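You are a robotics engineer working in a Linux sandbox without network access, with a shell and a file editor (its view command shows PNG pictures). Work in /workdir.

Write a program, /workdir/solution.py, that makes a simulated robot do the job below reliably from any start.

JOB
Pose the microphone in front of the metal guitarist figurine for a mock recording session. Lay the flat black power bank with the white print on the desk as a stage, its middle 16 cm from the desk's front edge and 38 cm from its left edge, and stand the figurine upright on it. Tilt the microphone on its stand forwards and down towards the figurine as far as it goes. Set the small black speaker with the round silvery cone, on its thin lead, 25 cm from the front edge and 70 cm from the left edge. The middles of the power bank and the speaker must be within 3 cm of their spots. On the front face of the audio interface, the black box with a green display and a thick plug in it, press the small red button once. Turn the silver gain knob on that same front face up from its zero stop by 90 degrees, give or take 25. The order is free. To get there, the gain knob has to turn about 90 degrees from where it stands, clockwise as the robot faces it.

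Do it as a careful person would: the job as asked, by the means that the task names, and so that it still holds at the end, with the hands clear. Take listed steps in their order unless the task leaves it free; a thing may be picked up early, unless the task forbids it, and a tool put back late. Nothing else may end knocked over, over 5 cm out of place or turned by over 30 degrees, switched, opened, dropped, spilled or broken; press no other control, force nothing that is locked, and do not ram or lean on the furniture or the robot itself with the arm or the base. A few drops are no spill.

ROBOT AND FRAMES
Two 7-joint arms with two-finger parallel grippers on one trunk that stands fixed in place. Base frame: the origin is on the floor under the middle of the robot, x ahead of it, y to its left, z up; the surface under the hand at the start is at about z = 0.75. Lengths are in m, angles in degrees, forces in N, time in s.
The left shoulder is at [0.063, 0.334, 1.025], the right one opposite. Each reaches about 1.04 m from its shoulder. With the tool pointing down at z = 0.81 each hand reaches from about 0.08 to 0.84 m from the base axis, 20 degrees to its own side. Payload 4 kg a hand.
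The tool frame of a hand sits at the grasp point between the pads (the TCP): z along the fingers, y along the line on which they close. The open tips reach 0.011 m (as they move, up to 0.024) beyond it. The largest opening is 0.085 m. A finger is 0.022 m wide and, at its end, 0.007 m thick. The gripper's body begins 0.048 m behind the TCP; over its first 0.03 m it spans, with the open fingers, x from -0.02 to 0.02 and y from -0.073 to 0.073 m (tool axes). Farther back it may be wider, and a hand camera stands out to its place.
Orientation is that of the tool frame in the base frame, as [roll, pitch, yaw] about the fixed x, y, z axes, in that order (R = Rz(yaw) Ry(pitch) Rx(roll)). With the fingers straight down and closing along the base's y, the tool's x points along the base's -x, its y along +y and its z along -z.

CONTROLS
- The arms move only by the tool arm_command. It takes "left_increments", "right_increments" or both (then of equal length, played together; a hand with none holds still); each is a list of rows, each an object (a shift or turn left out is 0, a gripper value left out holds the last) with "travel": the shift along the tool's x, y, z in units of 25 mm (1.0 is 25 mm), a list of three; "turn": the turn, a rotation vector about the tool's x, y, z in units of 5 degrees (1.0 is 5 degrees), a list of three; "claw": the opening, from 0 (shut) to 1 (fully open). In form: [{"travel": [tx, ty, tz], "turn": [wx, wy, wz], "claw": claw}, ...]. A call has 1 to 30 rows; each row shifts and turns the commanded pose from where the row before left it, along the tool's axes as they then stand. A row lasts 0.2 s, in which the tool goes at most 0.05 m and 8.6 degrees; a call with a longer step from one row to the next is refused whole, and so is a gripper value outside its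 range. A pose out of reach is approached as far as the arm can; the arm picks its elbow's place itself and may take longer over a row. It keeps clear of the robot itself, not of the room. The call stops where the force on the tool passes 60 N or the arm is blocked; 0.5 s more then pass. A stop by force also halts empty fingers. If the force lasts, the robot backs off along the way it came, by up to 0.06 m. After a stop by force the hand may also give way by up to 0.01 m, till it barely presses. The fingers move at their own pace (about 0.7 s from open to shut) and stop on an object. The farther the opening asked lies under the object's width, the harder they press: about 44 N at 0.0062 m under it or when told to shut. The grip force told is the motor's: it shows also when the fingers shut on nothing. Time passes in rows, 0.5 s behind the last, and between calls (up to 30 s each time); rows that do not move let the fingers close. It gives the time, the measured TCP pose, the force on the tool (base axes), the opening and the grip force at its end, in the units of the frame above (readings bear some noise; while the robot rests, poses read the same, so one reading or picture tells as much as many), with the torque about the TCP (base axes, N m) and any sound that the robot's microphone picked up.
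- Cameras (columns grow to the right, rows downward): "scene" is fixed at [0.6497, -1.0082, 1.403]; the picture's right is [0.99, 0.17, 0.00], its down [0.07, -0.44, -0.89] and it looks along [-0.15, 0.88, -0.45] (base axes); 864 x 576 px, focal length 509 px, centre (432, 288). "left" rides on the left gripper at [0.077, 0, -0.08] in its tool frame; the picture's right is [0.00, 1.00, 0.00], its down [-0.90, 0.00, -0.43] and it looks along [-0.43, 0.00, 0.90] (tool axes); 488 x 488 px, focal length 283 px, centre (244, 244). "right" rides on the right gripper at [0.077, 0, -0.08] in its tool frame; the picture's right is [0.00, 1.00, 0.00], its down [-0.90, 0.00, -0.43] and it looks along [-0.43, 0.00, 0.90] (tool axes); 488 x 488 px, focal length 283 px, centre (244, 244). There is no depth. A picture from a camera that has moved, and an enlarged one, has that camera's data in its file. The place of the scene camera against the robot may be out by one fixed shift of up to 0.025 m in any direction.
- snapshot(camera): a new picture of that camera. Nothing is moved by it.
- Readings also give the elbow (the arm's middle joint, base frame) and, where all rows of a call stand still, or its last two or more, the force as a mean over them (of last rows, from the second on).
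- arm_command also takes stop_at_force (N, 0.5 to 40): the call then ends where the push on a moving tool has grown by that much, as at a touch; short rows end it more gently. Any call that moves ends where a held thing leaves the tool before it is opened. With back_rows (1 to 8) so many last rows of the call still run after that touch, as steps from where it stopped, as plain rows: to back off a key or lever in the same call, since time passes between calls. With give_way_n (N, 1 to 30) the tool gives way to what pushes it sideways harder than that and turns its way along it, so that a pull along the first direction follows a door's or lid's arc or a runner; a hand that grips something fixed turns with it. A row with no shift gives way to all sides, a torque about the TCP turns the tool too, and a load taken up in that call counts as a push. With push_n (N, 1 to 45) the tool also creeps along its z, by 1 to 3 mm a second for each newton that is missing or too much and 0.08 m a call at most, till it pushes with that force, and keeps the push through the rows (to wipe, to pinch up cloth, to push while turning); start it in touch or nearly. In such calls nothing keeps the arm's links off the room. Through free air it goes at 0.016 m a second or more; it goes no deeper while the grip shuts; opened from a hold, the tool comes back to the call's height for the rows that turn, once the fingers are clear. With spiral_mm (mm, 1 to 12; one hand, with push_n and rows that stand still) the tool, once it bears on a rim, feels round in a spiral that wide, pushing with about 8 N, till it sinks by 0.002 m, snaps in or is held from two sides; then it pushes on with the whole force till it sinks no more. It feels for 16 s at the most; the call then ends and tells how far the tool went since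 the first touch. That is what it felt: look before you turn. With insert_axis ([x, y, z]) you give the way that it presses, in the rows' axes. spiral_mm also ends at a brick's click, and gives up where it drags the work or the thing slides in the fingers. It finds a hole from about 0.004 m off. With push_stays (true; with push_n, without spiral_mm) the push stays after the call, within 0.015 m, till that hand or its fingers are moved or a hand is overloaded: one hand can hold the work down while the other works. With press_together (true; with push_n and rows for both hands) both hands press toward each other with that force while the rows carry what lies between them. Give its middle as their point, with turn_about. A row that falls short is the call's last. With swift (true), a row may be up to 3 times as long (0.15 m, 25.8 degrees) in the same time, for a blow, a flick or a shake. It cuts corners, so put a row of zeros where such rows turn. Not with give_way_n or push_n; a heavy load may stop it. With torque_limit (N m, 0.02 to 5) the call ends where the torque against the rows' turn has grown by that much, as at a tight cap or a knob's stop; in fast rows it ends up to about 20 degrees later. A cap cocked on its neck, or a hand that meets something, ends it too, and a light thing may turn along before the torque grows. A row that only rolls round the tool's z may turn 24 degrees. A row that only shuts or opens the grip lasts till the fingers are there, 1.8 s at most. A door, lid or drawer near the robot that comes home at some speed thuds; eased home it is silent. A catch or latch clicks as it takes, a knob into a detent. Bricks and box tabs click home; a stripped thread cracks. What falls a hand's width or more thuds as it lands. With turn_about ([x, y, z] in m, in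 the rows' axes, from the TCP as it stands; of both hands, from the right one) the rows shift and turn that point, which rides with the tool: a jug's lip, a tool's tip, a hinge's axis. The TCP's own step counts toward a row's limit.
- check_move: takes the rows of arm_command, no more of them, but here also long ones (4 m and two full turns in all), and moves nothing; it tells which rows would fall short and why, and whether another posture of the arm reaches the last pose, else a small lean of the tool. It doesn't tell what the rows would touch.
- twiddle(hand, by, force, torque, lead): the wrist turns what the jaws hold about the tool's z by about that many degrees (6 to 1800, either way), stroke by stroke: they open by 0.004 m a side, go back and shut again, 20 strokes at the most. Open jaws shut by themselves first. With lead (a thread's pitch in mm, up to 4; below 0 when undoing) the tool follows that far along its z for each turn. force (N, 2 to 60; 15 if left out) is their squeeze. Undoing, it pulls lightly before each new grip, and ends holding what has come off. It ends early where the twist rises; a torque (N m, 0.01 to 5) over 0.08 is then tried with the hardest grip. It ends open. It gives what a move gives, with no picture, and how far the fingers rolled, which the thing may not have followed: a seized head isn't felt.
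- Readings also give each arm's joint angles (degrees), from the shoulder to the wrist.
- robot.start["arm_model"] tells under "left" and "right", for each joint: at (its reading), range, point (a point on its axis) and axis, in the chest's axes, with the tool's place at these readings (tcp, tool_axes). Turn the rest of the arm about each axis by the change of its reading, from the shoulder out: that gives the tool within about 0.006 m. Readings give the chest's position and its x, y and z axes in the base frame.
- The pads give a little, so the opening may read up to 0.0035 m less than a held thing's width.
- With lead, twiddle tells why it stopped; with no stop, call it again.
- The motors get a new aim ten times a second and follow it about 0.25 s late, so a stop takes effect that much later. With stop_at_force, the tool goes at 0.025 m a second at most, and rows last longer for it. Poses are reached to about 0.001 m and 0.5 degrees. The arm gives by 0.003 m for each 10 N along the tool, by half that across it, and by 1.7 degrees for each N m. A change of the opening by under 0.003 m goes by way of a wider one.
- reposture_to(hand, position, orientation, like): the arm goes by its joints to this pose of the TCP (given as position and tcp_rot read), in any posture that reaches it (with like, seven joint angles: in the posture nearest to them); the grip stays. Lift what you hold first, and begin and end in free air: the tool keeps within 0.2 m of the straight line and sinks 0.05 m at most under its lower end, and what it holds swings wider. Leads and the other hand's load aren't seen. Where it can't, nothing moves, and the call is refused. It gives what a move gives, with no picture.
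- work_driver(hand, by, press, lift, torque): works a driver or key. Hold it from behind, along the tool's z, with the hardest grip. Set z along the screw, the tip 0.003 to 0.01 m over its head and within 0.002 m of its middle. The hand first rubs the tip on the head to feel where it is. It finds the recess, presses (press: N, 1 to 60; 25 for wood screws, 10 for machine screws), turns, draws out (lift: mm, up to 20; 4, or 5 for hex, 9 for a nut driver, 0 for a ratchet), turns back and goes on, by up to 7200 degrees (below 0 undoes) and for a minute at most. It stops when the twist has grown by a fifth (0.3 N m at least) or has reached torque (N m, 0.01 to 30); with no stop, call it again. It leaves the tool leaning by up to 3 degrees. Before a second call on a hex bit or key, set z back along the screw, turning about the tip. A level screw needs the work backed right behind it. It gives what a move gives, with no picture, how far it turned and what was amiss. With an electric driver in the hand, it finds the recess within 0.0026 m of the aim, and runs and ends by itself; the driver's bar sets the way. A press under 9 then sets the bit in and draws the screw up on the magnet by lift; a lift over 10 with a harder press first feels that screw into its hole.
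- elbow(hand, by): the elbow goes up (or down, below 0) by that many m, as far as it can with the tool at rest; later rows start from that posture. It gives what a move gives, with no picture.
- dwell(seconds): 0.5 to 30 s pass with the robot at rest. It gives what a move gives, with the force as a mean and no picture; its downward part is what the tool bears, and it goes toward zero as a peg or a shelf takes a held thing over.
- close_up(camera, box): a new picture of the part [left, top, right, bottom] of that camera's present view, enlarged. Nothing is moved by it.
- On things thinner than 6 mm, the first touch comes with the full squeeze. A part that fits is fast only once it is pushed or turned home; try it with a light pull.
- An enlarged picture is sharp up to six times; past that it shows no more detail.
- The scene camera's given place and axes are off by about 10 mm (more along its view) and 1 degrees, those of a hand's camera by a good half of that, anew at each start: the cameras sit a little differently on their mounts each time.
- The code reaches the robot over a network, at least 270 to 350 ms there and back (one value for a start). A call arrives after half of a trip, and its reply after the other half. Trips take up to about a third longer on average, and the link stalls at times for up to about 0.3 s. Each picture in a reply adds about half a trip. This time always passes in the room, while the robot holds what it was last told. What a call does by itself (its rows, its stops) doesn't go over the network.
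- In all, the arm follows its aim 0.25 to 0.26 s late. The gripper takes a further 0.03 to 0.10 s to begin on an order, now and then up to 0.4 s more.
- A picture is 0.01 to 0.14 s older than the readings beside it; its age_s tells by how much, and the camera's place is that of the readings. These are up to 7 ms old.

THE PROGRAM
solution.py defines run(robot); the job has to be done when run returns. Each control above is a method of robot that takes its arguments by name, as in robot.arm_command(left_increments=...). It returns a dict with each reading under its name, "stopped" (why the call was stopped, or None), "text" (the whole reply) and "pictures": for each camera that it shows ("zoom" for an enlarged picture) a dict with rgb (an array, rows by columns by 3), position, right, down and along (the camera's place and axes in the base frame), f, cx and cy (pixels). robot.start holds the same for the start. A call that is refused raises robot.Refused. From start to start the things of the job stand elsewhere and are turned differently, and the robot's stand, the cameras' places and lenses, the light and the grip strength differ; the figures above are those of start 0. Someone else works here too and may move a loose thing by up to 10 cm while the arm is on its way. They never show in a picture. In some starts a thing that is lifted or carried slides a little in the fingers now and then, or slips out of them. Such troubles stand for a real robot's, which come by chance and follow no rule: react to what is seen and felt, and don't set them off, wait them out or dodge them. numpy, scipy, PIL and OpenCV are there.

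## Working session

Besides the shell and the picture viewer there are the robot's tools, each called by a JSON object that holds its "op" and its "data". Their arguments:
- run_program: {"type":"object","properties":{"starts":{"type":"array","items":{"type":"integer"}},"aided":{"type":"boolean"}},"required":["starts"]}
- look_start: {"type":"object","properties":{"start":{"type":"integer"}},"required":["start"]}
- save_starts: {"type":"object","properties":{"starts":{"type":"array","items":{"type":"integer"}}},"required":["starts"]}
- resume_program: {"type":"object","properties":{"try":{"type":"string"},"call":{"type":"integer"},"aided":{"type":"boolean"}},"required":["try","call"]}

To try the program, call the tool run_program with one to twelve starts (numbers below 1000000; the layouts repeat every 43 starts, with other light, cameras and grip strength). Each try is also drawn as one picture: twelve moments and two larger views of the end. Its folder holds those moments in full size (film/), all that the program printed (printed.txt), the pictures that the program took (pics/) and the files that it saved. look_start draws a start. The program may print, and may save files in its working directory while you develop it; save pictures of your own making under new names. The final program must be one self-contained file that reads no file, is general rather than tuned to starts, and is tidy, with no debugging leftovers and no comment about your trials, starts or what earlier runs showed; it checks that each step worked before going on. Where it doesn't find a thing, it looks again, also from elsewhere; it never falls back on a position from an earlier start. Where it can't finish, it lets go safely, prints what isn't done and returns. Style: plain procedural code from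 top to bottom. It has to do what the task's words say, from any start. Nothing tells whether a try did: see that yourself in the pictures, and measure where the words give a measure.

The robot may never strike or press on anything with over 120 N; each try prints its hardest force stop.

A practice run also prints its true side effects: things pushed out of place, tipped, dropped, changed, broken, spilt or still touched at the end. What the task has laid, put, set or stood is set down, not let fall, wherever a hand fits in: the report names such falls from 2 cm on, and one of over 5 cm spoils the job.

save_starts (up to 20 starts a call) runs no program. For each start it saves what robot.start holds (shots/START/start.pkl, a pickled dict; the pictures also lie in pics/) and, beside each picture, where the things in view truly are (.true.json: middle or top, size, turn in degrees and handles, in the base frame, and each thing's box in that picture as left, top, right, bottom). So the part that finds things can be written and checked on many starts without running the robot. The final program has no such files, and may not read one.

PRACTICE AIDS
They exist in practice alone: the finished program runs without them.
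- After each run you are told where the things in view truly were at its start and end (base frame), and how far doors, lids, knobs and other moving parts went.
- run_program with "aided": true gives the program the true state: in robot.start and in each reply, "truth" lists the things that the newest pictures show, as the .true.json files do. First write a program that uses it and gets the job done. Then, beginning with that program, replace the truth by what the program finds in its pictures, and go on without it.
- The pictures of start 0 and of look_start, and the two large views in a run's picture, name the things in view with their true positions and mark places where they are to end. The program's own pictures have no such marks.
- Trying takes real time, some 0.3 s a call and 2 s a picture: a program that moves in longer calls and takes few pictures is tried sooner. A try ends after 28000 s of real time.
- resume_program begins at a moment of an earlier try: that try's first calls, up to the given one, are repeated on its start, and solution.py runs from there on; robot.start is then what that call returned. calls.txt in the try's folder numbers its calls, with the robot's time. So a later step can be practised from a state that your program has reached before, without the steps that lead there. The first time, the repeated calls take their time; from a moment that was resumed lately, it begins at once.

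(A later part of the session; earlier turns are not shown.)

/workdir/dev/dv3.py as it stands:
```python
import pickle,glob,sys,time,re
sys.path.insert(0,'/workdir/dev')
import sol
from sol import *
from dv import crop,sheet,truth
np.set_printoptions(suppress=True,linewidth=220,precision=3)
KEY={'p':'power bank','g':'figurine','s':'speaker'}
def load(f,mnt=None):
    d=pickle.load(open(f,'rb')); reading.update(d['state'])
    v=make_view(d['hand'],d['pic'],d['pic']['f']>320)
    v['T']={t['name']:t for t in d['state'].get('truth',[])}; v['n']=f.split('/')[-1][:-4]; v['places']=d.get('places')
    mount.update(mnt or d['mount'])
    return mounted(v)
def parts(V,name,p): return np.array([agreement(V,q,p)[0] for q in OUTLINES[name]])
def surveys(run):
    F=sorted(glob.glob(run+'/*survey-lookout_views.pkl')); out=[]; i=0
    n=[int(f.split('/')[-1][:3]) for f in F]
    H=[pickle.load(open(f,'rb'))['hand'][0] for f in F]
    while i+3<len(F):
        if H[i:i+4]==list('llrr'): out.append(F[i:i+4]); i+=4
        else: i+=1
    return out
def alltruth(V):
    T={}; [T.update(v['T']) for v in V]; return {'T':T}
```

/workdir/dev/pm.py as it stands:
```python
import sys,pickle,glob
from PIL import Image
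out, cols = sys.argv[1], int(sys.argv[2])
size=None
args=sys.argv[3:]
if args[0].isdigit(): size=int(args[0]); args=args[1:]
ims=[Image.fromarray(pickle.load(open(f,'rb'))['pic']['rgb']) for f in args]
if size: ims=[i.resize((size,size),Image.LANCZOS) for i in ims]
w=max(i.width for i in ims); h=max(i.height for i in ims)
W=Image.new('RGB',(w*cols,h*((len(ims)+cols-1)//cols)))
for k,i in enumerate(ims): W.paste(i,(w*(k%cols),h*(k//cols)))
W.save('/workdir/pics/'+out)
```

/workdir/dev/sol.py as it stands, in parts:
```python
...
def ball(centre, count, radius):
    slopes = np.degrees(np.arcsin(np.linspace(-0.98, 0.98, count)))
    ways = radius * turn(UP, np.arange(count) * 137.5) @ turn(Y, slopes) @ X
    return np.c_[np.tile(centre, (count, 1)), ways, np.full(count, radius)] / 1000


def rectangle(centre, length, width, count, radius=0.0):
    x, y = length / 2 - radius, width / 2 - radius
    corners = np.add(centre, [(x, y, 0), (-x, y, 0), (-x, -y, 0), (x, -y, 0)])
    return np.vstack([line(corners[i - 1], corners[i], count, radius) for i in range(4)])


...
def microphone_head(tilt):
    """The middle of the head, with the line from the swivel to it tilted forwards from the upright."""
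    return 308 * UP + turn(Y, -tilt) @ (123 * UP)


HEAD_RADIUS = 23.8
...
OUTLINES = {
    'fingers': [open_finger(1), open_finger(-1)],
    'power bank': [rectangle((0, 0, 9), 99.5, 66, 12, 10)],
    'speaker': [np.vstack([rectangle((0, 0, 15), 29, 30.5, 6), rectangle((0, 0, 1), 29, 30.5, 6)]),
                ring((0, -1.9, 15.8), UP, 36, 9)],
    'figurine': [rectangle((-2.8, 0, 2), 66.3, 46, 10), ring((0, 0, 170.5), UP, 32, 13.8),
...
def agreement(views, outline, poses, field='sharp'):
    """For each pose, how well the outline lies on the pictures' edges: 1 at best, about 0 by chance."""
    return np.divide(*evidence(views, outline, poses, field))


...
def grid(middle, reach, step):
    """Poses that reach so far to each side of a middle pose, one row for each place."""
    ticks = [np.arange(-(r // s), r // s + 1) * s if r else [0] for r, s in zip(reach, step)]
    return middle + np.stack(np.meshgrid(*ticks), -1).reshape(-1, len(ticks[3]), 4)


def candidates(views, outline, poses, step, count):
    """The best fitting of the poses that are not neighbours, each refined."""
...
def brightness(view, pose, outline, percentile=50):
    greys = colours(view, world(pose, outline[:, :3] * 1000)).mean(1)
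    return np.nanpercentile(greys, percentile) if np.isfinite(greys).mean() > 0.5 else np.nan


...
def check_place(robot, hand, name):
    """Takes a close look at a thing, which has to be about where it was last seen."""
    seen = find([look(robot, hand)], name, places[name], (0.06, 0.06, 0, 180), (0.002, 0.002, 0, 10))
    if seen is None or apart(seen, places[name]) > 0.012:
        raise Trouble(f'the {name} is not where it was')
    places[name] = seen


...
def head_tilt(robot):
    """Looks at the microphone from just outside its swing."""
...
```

{"op": "resume_program", "data": {"try": "016_start6", "call": 104, "aided": true}}

```text
start 6: the program ran to its end; ended at 250 s after 5 calls; force stops 0; side effects: figurine is still touched; picture: runs/021_start6/film.png
truly, at the start (base frame, m): power bank middle [0.403, -0.016, 0.76], turned -90.0 degrees; desk front strip top [0.405, -0.3, 0.75], turned -90.0 degrees; guitarist figurine middle [0.43, -0.147, 0.839], turned -124.0 degrees; microphone middle [0.806, 0.195, 1.135], turned to -20.0 degrees (shut -25.0, open 25.0); phantom power button middle [0.899, -0.124, 0.774], slid to -0.0 (shut 0.0, open 0.003); gain knob middle [0.891, -0.103, 0.774], turned to 0.0 degrees (shut 0.0, open 270.0); small speaker middle [0.68, -0.197, 0.758], turned 145.0 degrees
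truly, at the end (base frame, m): power bank middle [0.421, 0.184, 0.76], turned 180.0 degrees; desk front strip top [0.405, -0.3, 0.75], turned -90.0 degrees; guitarist figurine middle [0.427, 0.018, 0.877], turned 166.0 degrees; microphone middle [0.806, 0.195, 1.135], turned to -20.0 degrees (shut -25.0, open 25.0); phantom power button middle [0.899, -0.124, 0.774], slid to -0.0 (shut 0.0, open 0.003); gain knob middle [0.891, -0.103, 0.774], turned to 0.0 degrees (shut 0.0, open 270.0); small speaker middle [0.68, -0.197, 0.758], turned 145.0 degrees; plush toy middle [0.631, 0.028, 0.771]; jack plug middle [0.61, -0.108, 0.755], turned -91.0 degrees; patch cable middle [0.657, -0.048, 0.753]; mute box lead middle [0.693, 0.167, 0.816]; white test notes sheet middle [0.646, 0.246, 0.802], its own corners [[0.54, 0.318, 0.806], [0.615, 0.124, 0.778], [0.753, 0.176, 0.785], [0.677, 0.366, 0.836]], 100% lying open; stubby screwdriver middle [0.6, -0.51, 0.766], turned 20.0 degrees; jack plug middle [0.74, -0.047, 0.755], turned -25.0 degrees; wire connector middle [0.741, -0.002, 0.751], turned -95.0 degrees; microphone cable middle [0.741, 0.048, 0.755]
truly, parts that move: microphone turns from -25 (shut) to 25 (open) degrees: -20 at the start, -20 to -20 on the way, -20 at the end; phantom power button slides from 0 (shut) to 3 (open) mm: -0 at the start, -0 to -0 on the way, -0 at the end; gain knob turns from 0 (shut) to 270 (open) degrees: 0 at the start, 0 to 0 on the way, 0 at the end; left control key slides from 0 (shut) to 4 (open) mm: -0 at the start, -0 to -0 on the way, -0 at the end; system key slides from 0 (shut) to 4 (open) mm: -0 at the start, -0 to -0 on the way, -0 at the end; left shift key slides from 0 (shut) to 4 (open) mm: -0 at the start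, -0 to -0 on the way, -0 at the end; left alt key slides from 0 (shut) to 4 (open) mm: -0 at the start, -0 to -0 on the way, -0 at the end
grip 243.2 [0.4361, -0.1857, 0.916] 0.0277 27.4 [-0.8, -0.5, -0.5] ['g[0.43,-0.193,0.839]-124/0']  False
lift 245.5 [0.4355, -0.1856, 0.9527] 0.0277 27.3 [-0.5, 0.1, -1.4] ['g[0.429,-0.193,0.875]-124/0']  False
1 249.4 [0.4368, 0.0149, 0.954] 0.0277 27.9 [0.2, 0.3, -2.5] ['g[0.427,0.018,0.877]166/0']  False
```

```bash
cd /workdir && ls runs/016_start6/1[0-2]*.pkl; python3 dev/pm.py a.png 4 runs/016_start6/100_*.pkl runs/016_start6/11[0-9]_*.pkl runs/016_start6/120*.pkl; python3 - <<'E'
import pickle,glob
d=pickle.load(open(sorted(glob.glob('/workdir/runs/016_start6/11*.pkl'))[0],'rb'))
print([t for t in d['state']['truth'] if 'figur' in t['name']])
d=pickle.load(open(sorted(glob.glob('/workdir/runs/016_start6/100*.pkl'))[0],'rb'))
print([t for t in d['state']['truth'] if 'figur' in t['name']])
E
```

```text
runs/016_start6/100_pick-check_place.pkl
runs/016_start6/116_survey-lookout_views.pkl
runs/016_start6/118_survey-lookout_views.pkl
runs/016_start6/120_survey-lookout_views.pkl
runs/016_start6/122_survey-lookout_views.pkl
runs/016_start6/124_survey-lookout_views.pkl
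runs/016_start6/126_survey-lookout_views.pkl
runs/016_start6/128_survey-lookout_views.pkl
[{'name': 'guitarist figurine', 'centre': [0.465, 0.03, 0.773], 'size': [0.104, 0.069, 0.177], 'yaw': 26.0, 'tilt': 93, 'foot_top_z': [0.716, 0.831]}]
[{'name': 'guitarist figurine', 'centre': [0.43, -0.193, 0.839], 'size': [0.104, 0.069, 0.177], 'yaw': -124.0, 'tilt': 0, 'foot_top_z': [0.75, 0.927]}]
```

View /workdir/pics/a.png

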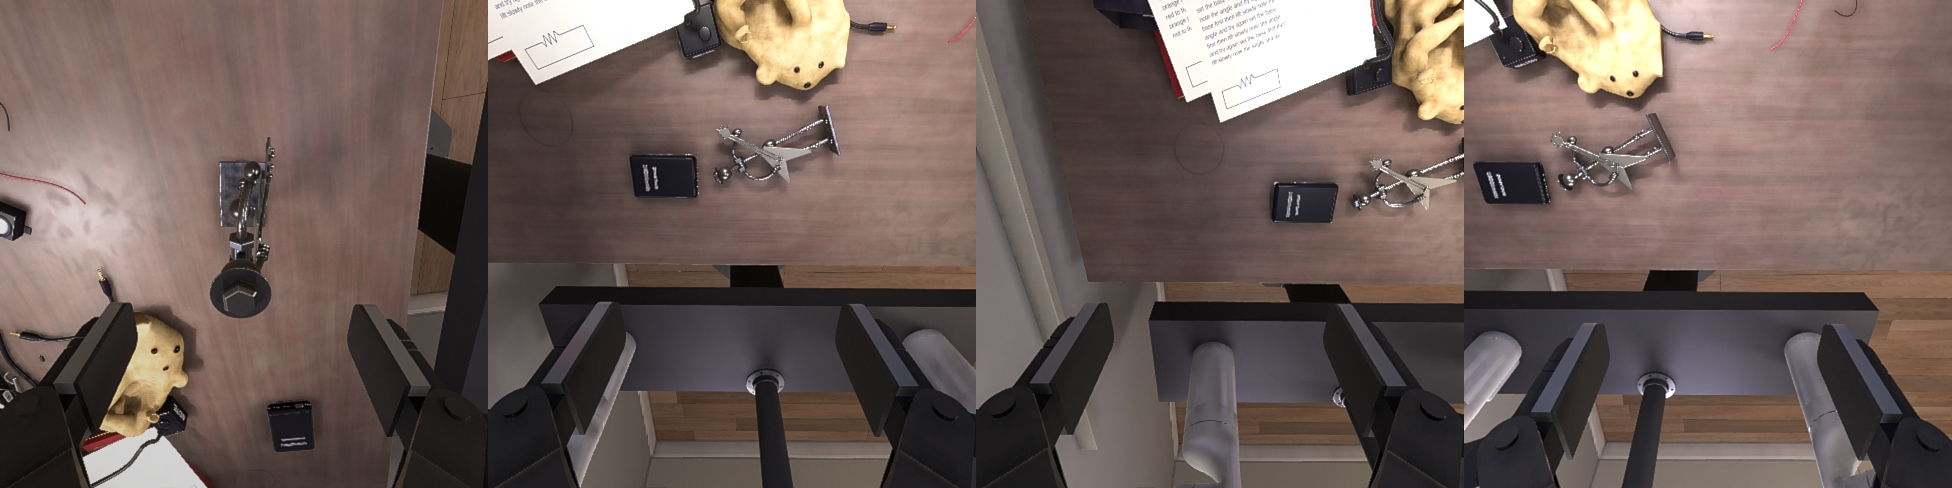

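```bash
cd /workdir && for s in runs/016_*; do echo $s $(grep HEAD_TILT $s/log.txt | awk '{print $2}') $(grep "FIND microphone" $s/log.txt | tail -1); done; python3 dev/pm.py a.png 5 380 $(ls runs/016_start10/*head_tilt.pkl | head -4) $(ls runs/016_start1/*head_tilt.pkl|tail -1); for s in 2 4 10; do grep -v "PIC\|lookout" runs/016_start$s/log.txt | sed -e 's/ q \[[^]]*\]//' -e 's/ e \[[^]]*\]//' -e 's/ mi-20.0.* ga0.0//' | cut -c1-200 | sed -n 6,13p; done
```

```text
runs/016_start0 20.0 65.0 FIND microphone 3 ([0.8202, 0.1494, 0.75, 15.9922], [0.57, 0.46]) 0.5s
runs/016_start1 20.0 66.0 FIND microphone 3 ([0.8199, 0.1996, 0.75, 15.363], [0.55, 0.45]) 0.4s
runs/016_start10 20.0 3.0 63.0 2.0 64.0 2.0 63.0 64.0 FIND microphone 3 ([0.8206, 0.1984, 0.75, 15.045], [0.58, 0.44]) 0.4s
runs/016_start11 20.0 65.0 FIND microphone 3 ([0.7699, 0.1981, 0.75, 14.7709], [0.56, 0.44]) 0.5s
runs/016_start12 20.0 65.0 FIND microphone 3 ([0.8699, 0.1986, 0.75, 17.063], [0.59, 0.43]) 1.1s
runs/016_start2 20.0 65.0 FIND microphone 3 ([0.8198, 0.1492, 0.75, 15.2776], [0.54, 0.47]) 0.4s
runs/016_start3 20.0 63.0 FIND microphone 3 ([0.8197, 0.1983, 0.75, 14.1005], [0.51, 0.49]) 0.7s
runs/016_start4 20.0 65.0 FIND microphone 3 ([0.8702, 0.2492, 0.75, 15.6421], [0.58, 0.45]) 0.4s
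runs/016_start6 20.0 63.0 FIND microphone 3 ([0.8198, 0.1988, 0.75, 15.4447], [0.6, 0.46]) 0.3s
runs/016_start7 20.0 65.0 FIND microphone 3 ([0.7697, 0.2489, 0.75, 15.3319], [0.54, 0.47]) 0.3s
runs/016_start8 21.0 63.0 FIND microphone 3 ([0.8199, 0.2485, 0.75, 15.0336], [0.58, 0.48]) 0.5s
runs/016_start9 21.0 65.0 FIND microphone 3 ([0.8702, 0.2488, 0.75, 15.2966], [0.57, 0.43]) 0.4s
21 50 carry/pick l [0.3777, 0.1511, 0.9989] F [0.1, 0.5, 0.3] w 0.0853   
22 52 carry/pick l [0.3792, 0.1507, 0.999] F [-0.4, -0.5, 0.0] w 0.0853   
   FIND power bank 1 ([0.3808, 0.1511, 0.75, -180.3603], [0.74]) 1.6s
24 55 carry/pick l [0.3827, 0.1519, 0.8068] F [0.5, 0.3, -0.5] w 0.0853   
   FIND power bank 1 ([0.3817, 0.1508, 0.75, -360.087], [0.79]) 1.1s
26 57 pick/claw l [0.3827, 0.1519, 0.8068] F [0.4, 0.8, 0.6] w 0.0853   
27 58 carry/pick l [0.3815, 0.1503, 0.806] F [0.2, 0.1, 0.2] w 0.0853   
28 60 carry/pick l [0.38, 0.1508, 0.7715] F [-0.7, -0.1, 0.4] w 0.0853   
21 49 carry/pick l [0.4356, 0.1133, 0.9998] F [0.3, -0.8, 0.5] w 0.0851   
22 50 carry/pick l [0.4363, 0.114, 0.9998] F [0.0, 0.1, 0.0] w 0.0851   
   FIND power bank 1 ([0.436, 0.1124, 0.75, -180.1037], [0.7]) 0.3s
24 53 carry/pick l [0.4368, 0.114, 0.8049] F [-0.5, 0.7, 0.1] w 0.0851   
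   FIND power bank 1 ([0.4344, 0.1123, 0.75, -179.9199], [0.83]) 0.3s
26 55 pick/claw l [0.4367, 0.1137, 0.8057] F [0.1, -1.3, -0.3] w 0.0851   
27 56 carry/pick l [0.4344, 0.1113, 0.8068] F [0.1, 0.5, -0.4] w 0.0851   
28 58 carry/pick l [0.4323, 0.1097, 0.7704] F [0.0, 0.1, -0.6] w 0.0851   
21 50 carry/pick l [0.4234, 0.0895, 1.0018] F [0.6, 0.3, -0.3] w 0.0852   
22 52 carry/pick l [0.4238, 0.0902, 1.0007] F [0.2, 0.6, 0.4] w 0.0852   
   FIND power bank 1 ([0.4191, 0.0893, 0.75, -179.5041], [0.75]) 0.3s
24 56 carry/pick l [0.4176, 0.0902, 0.8067] F [0.1, -0.7, 0.1] w 0.0852 p[0.427,0.177,0.76]-90/0 g[0.425,-0.132,0.839]127/0 s[0.625,-0.417,0.758]58/0  
   FIND power bank 1 None 0.3s
26 58 carry/claw l [0.4177, 0.0903, 0.8068] F [0.9, 0.3, 0.0] w 0.0852   
27 59 go_home/rise l [0.4189, 0.0903, 0.8715] F [-0.5, -0.2, -0.6] w 0.0852   
28 61 go_home/rise l [0.4209, 0.0919, 0.9988] F [0.2, -0.2, -0.7] w 0.0852   
```

View /workdir/pics/a.png

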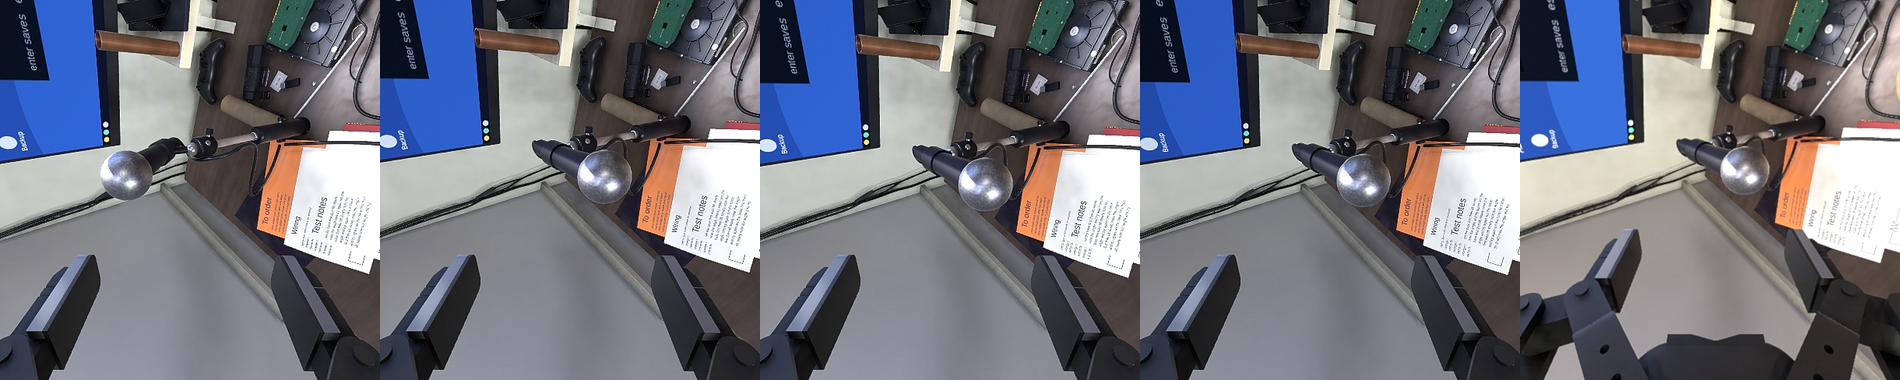

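```bash
cd /workdir && for s in 2 4; do grep -v "lookout" runs/016_start$s/log.txt | sed -e 's/ q \[[^]]*\]//' -e 's/ e \[[^]]*\]//' -e 's/ mi-20.0.* ga0.0//' | cut -c1-200 | grep -B2 -A3 "bring-check_place"; done; grep -h -A1 "bring-check_place" runs/01[56]*/log.txt | grep FIND; cat > dev/m5.py <<'E'
from dv3 import *
for f in sorted(glob.glob('/workdir/runs/016_*/*head_tilt.pkl')):
    v=load(f); tilts=np.arange(10,80)
    poses=grid(v['places']['microphone'],(0,0,0,6),(0,0,0,0.5))[0]
    out=[]
    for fld in ('soft','sharp'):
        S=np.array([agreement([v],ball(microphone_head(t),50,HEAD_RADIUS),poses,fld) for t in tilts]); s=S.max(1); b=s.argmax()
        out+=[tilts[b],round(poses[S[b].argmax(),3],1),s[b].round(2),s[abs(tilts-tilts[b])>6].max().round(2),'|']
    print(f[14:30],*out)
E
cd dev; python3 m5.py
```

```text
60 129 bring/take_along l [0.4075, -0.1273, 0.9526] F [-0.3, -0.7, -3.8] w 0.0278 p[0.421,0.134,0.76]180/0 g[0.417,-0.132,0.852]-24/0 s[0.638,-0.435,0.758]33/0  
61 133 bring/take_along l [0.419, 0.132, 0.9544] F [-0.4, -0.5, -2.6] w 0.0278 p[0.421,0.213,0.76]176/0 g[0.424,0.141,0.853]63/0 s[0.638,-0.435,0.758]33/0  
62 PIC 062_bring-check_place.pkl
   FIND power bank 1 ([0.4186, 0.1923, 0.75, -93.8722], [0.38]) 0.3s
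63 138 bring/take_along l [0.413, -0.1254, 0.9543] F [0.9, -0.4, -2.8] w 0.0278 p[0.421,0.213,0.76]177/0 g[0.422,-0.131,0.853]-24/0 s[0.638,-0.435,0.758]33/0  
64 141 bring/set_down l [0.4116, -0.1244, 0.9398] F [-1.1, 0.0, -1.6] w 0.0278 p[0.421,0.213,0.76]177/0 g[0.421,-0.13,0.839]-24/0 s[0.638,-0.435,0.758]33/0 stopped in row 11 (left hand): the force on 
--
119 256 bring/take_along l [0.4127, -0.1243, 0.954] F [0.6, -0.1, -3.3] w 0.0277 p[0.419,0.133,0.76]180/0 g[0.421,-0.129,0.873]-25/0 s[0.638,-0.435,0.758]33/0  
120 260 bring/take_along l [0.4195, 0.134, 0.9535] F [-0.2, 0.3, -3.1] w 0.0277 p[0.419,0.133,0.76]180/0 g[0.424,0.142,0.872]64/1 s[0.638,-0.435,0.758]33/0  
121 PIC 121_bring-check_place.pkl
   FIND power bank 1 ([0.4188, 0.1321, 0.75, -90.2679], [0.61]) 1.7s
122 262 bring/take_along l [0.4172, 0.1324, 0.9548] F [0.2, -0.2, -2.2] w 0.0277 p[0.419,0.133,0.76]180/0 g[0.422,0.141,0.874]64/0 s[0.638,-0.435,0.758]33/0  
123 264 bring/set_down l [0.4175, 0.1309, 0.9399] F [0.6, 0.3, -1.6] w 0.0277 p[0.419,0.133,0.76]180/0 g[0.422,0.14,0.859]64/0 s[0.638,-0.435,0.758]33/0 stopped in row 9 (left hand): the force on the 
61 123 bring/take_along l [0.3869, -0.0345, 0.9545] F [-0.9, -0.2, -3.8] w 0.0278 p[0.469,0.234,0.76]-180/0 g[0.39,-0.043,0.877]-63/0 s[0.655,-0.202,0.758]100/0  
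62 128 bring/take_along l [0.4678, 0.2347, 0.9545] F [-0.3, 0.2, -3.0] w 0.0278 p[0.469,0.234,0.76]-180/0 g[0.473,0.243,0.877]65/0 s[0.655,-0.202,0.758]100/0  
63 PIC 063_bring-check_place.pkl
   FIND power bank 1 None 0.3s
64 133 bring/take_along l [0.3881, -0.0347, 0.9526] F [0.5, -1.9, -2.4] w 0.0278 p[0.469,0.234,0.76]-180/0 g[0.391,-0.044,0.875]-63/0 s[0.655,-0.202,0.758]100/0  
65 138 bring/set_down l [0.3877, -0.0342, 0.9166] F [0.7, 0.0, -2.0] w 0.0278 p[0.469,0.234,0.76]-180/0 g[0.391,-0.043,0.839]-63/0 s[0.655,-0.202,0.758]100/0 stopped in row 21 (left hand): the force o
--
91 188 bring/take_along l [0.3874, -0.0339, 0.9558] F [0.3, -0.5, -2.1] w 0.0276 p[0.469,0.234,0.76]-180/0 g[0.39,-0.043,0.878]-63/0 s[0.655,-0.202,0.758]100/0  
92 193 bring/take_along l [0.4659, 0.2326, 0.9525] F [-0.5, 0.1, -2.6] w 0.0276 p[0.469,0.234,0.76]-180/0 g[0.471,0.239,0.875]66/0 s[0.655,-0.202,0.758]100/0  
93 PIC 093_bring-check_place.pkl
   FIND power bank 1 ([0.4724, 0.2334, 0.75, 90.0432], [0.4]) 0.3s
94 195 bring/take_along l [0.4682, 0.2359, 0.9534] F [-0.1, 0.5, -3.1] w 0.0276 p[0.469,0.234,0.76]-180/0 g[0.474,0.243,0.876]65/0 s[0.655,-0.202,0.758]100/0  
95 196 bring/settle l [0.4683, 0.2345, 0.9546] F [0.5, -0.6, -3.0] w 0.0276 p[0.469,0.234,0.76]-180/0 g[0.474,0.242,0.877]65/0 s[0.655,-0.202,0.758]100/0  
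   FIND power bank 1 ([0.4212, 0.1361, 0.75, -90.0015], [0.62]) 0.3s
   FIND power bank 1 ([0.3638, 0.178, 0.75, -251.5146], [0.55]) 0.3s
   FIND power bank 1 ([0.4208, 0.2317, 0.75, -89.7026], [0.55]) 0.3s
   FIND power bank 1 ([0.4702, 0.1333, 0.75, -269.6746], [0.52]) 0.3s
   FIND power bank 1 ([0.4211, 0.1815, 0.75, -89.3656], [0.54]) 0.3s
   FIND power bank 1 ([0.4209, 0.1363, 0.75, -90.2049], [0.6]) 0.5s
   FIND power bank 1 ([0.4202, 0.1828, 0.75, -270.1297], [0.62]) 0.3s
   FIND power bank 1 ([0.4333, 0.1773, 0.75, -179.7988], [0.54]) 0.7s
   FIND power bank 1 ([0.3684, 0.1821, 0.75, 89.548], [0.6]) 0.3s
   FIND power bank 1 ([0.4698, 0.1826, 0.75, -269.8033], [0.55]) 1.0s
   FIND power bank 1 ([0.4186, 0.1923, 0.75, -93.8722], [0.38]) 0.3s
   FIND power bank 1 ([0.4188, 0.1321, 0.75, -90.2679], [0.61]) 1.7s
   FIND power bank 1 ([0.4207, 0.1806, 0.75, -89.287], [0.57]) 0.4s
   FIND power bank 1 None 0.3s
   FIND power bank 1 ([0.4724, 0.2334, 0.75, 90.0432], [0.4]) 0.3s
   FIND power bank 1 ([0.3704, 0.2309, 0.75, -270.1568], [0.5]) 0.3s
   FIND power bank 1 ([0.4191, 0.2338, 0.75, -89.6653], [0.56]) 0.4s
   FIND power bank 1 ([0.4702, 0.234, 0.75, -270.5702], [0.62]) 0.3s
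016_start0/267_t 21 18.5 0.6 0.29 | 21 18.0 0.63 0.22 |
016_start0/303_t 65 17.5 0.72 0.22 | 65 17.5 0.52 0.2 |
016_start1/173_t 21 18.4 0.61 0.23 | 21 18.4 0.58 0.17 |
016_start1/208_t 65 17.9 0.73 0.27 | 65 17.9 0.59 0.25 |
016_start10/160_ 21 16.0 0.58 0.26 | 21 16.0 0.6 0.21 |
016_start10/194_ 65 17.0 0.71 0.22 | 65 17.0 0.58 0.19 |
016_start10/198_ 65 17.0 0.55 0.18 | 64 17.0 0.43 0.21 |
016_start10/211_ 65 17.0 0.64 0.21 | 65 17.0 0.49 0.17 |
016_start10/215_ 65 17.0 0.66 0.17 | 65 17.0 0.42 0.16 |
016_start10/227_ 65 17.0 0.68 0.22 | 65 17.0 0.55 0.18 |
016_start10/231_ 65 17.0 0.66 0.21 | 65 17.0 0.45 0.19 |
016_start10/244_ 65 17.5 0.69 0.24 | 65 17.5 0.62 0.19 |
016_start11/202_ 20 15.8 0.56 0.23 | 20 15.8 0.64 0.19 |
016_start11/237_ 65 16.3 0.63 0.22 | 64 16.8 0.46 0.26 |
016_start12/170_ 20 16.6 0.53 0.26 | 20 16.6 0.47 0.22 |
016_start12/205_ 64 17.6 0.53 0.19 | 64 17.6 0.48 0.15 |
016_start2/250_t 21 17.8 0.57 0.26 | 21 17.8 0.61 0.21 |
016_start2/285_t 65 17.3 0.74 0.19 | 65 17.3 0.58 0.17 |
016_start3/200_t 21 15.6 0.51 0.26 | 21 15.6 0.54 0.22 |
016_start3/235_t 64 17.1 0.68 0.25 | 64 17.1 0.67 0.2 |
016_start4/204_t 20 17.1 0.59 0.24 | 20 17.1 0.56 0.2 |
016_start4/239_t 64 17.6 0.58 0.28 | 64 17.6 0.48 0.23 |
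016_start6/256_t 21 16.9 0.57 0.23 | 21 16.9 0.52 0.18 |
016_start6/291_t 65 17.4 0.66 0.26 | 65 17.4 0.46 0.18 |
016_start7/170_t 21 17.8 0.55 0.23 | 21 17.8 0.56 0.21 |
016_start7/203_t 65 17.3 0.6 0.2 | 64 17.8 0.49 0.24 |
016_start8/252_t 21 16.0 0.57 0.25 | 21 15.5 0.53 0.2 |
016_start8/286_t 64 17.5 0.64 0.23 | 64 17.5 0.56 0.21 |
016_start9/169_t 21 15.3 0.52 0.25 | 21 15.8 0.56 0.19 |
016_start9/204_t 65 16.8 0.61 0.23 | 64 17.3 0.44 0.22 |
```

```bash
cd /workdir && python3 dev/pm.py a.png 4 runs/016_start4/063*.pkl runs/016_start4/093*.pkl runs/016_start2/062*.pkl runs/016_start7/*bring-check*.pkl; cat > dev/b5.py <<'E'
from dv3 import *
for f in sorted(glob.glob('/workdir/runs/016_*/*bring-check_place.pkl')):
    v=load(f); p0=v['places']['power bank']; st=(0.002, 0.002, 0, 10)
    c=candidates([v],OUTLINES['power bank'][0],grid(p0,(0.06, 0.06, 0, 180),st),st,16)
    p=max(c,key=lambda p:parts([v],'power bank',p)[0])
    top, around = rectangle((0, 0, 20), 84, 54, 8), rectangle((0, 0, 0), 140, 106, 8)
    print(f[14:30],p-p0,parts([v],'power bank',p),[round(float(brightness(v,p,top,q))) for q in (30,50)],round(float(brightness(v,p,around,30))))
E
cd dev; python3 b5.py
```

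```text
016_start0/092_b [   0.001    0.001    0.    -179.934] [0.596] [15, 24] 62
016_start1/063_b [  -0.001    0.       0.    -179.843] [0.619] [26, 33] 81
016_start10/053_ [   0.007    0.       0.    -179.814] [0.543] [19, 31] 80
016_start11/092_ [ 0.     0.001  0.    -0.168] [0.6] [24, 28] 69
016_start12/063_ [  -0.       0.001    0.    -180.08 ] [0.551] [30, 34] 76
016_start2/062_b [  -0.001    0.058    0.    -183.605] [0.381] [20, 25] 59
016_start2/121_b [   0.001   -0.001    0.    -180.442] [0.606] [36, 48] 98
016_start3/089_b [   0.001   -0.001    0.    -179.753] [0.573] [26, 33] 79
016_start4/063_b [   0.      -0.002    0.    -179.906] [0.57] [43, 67] 95
016_start4/093_b [   0.001    0.004    0.    -180.059] [0.476] [25, 57] 81
016_start7/060_b [   0.001   -0.001    0.    -179.786] [0.497] [24, 38] 70
016_start8/089_b [   0.001   -0.001    0.    -178.933] [0.563] [37, 52] 81
016_start9/061_b [   0.001   -0.       0.    -179.86 ] [0.625] [20, 33] 73
```

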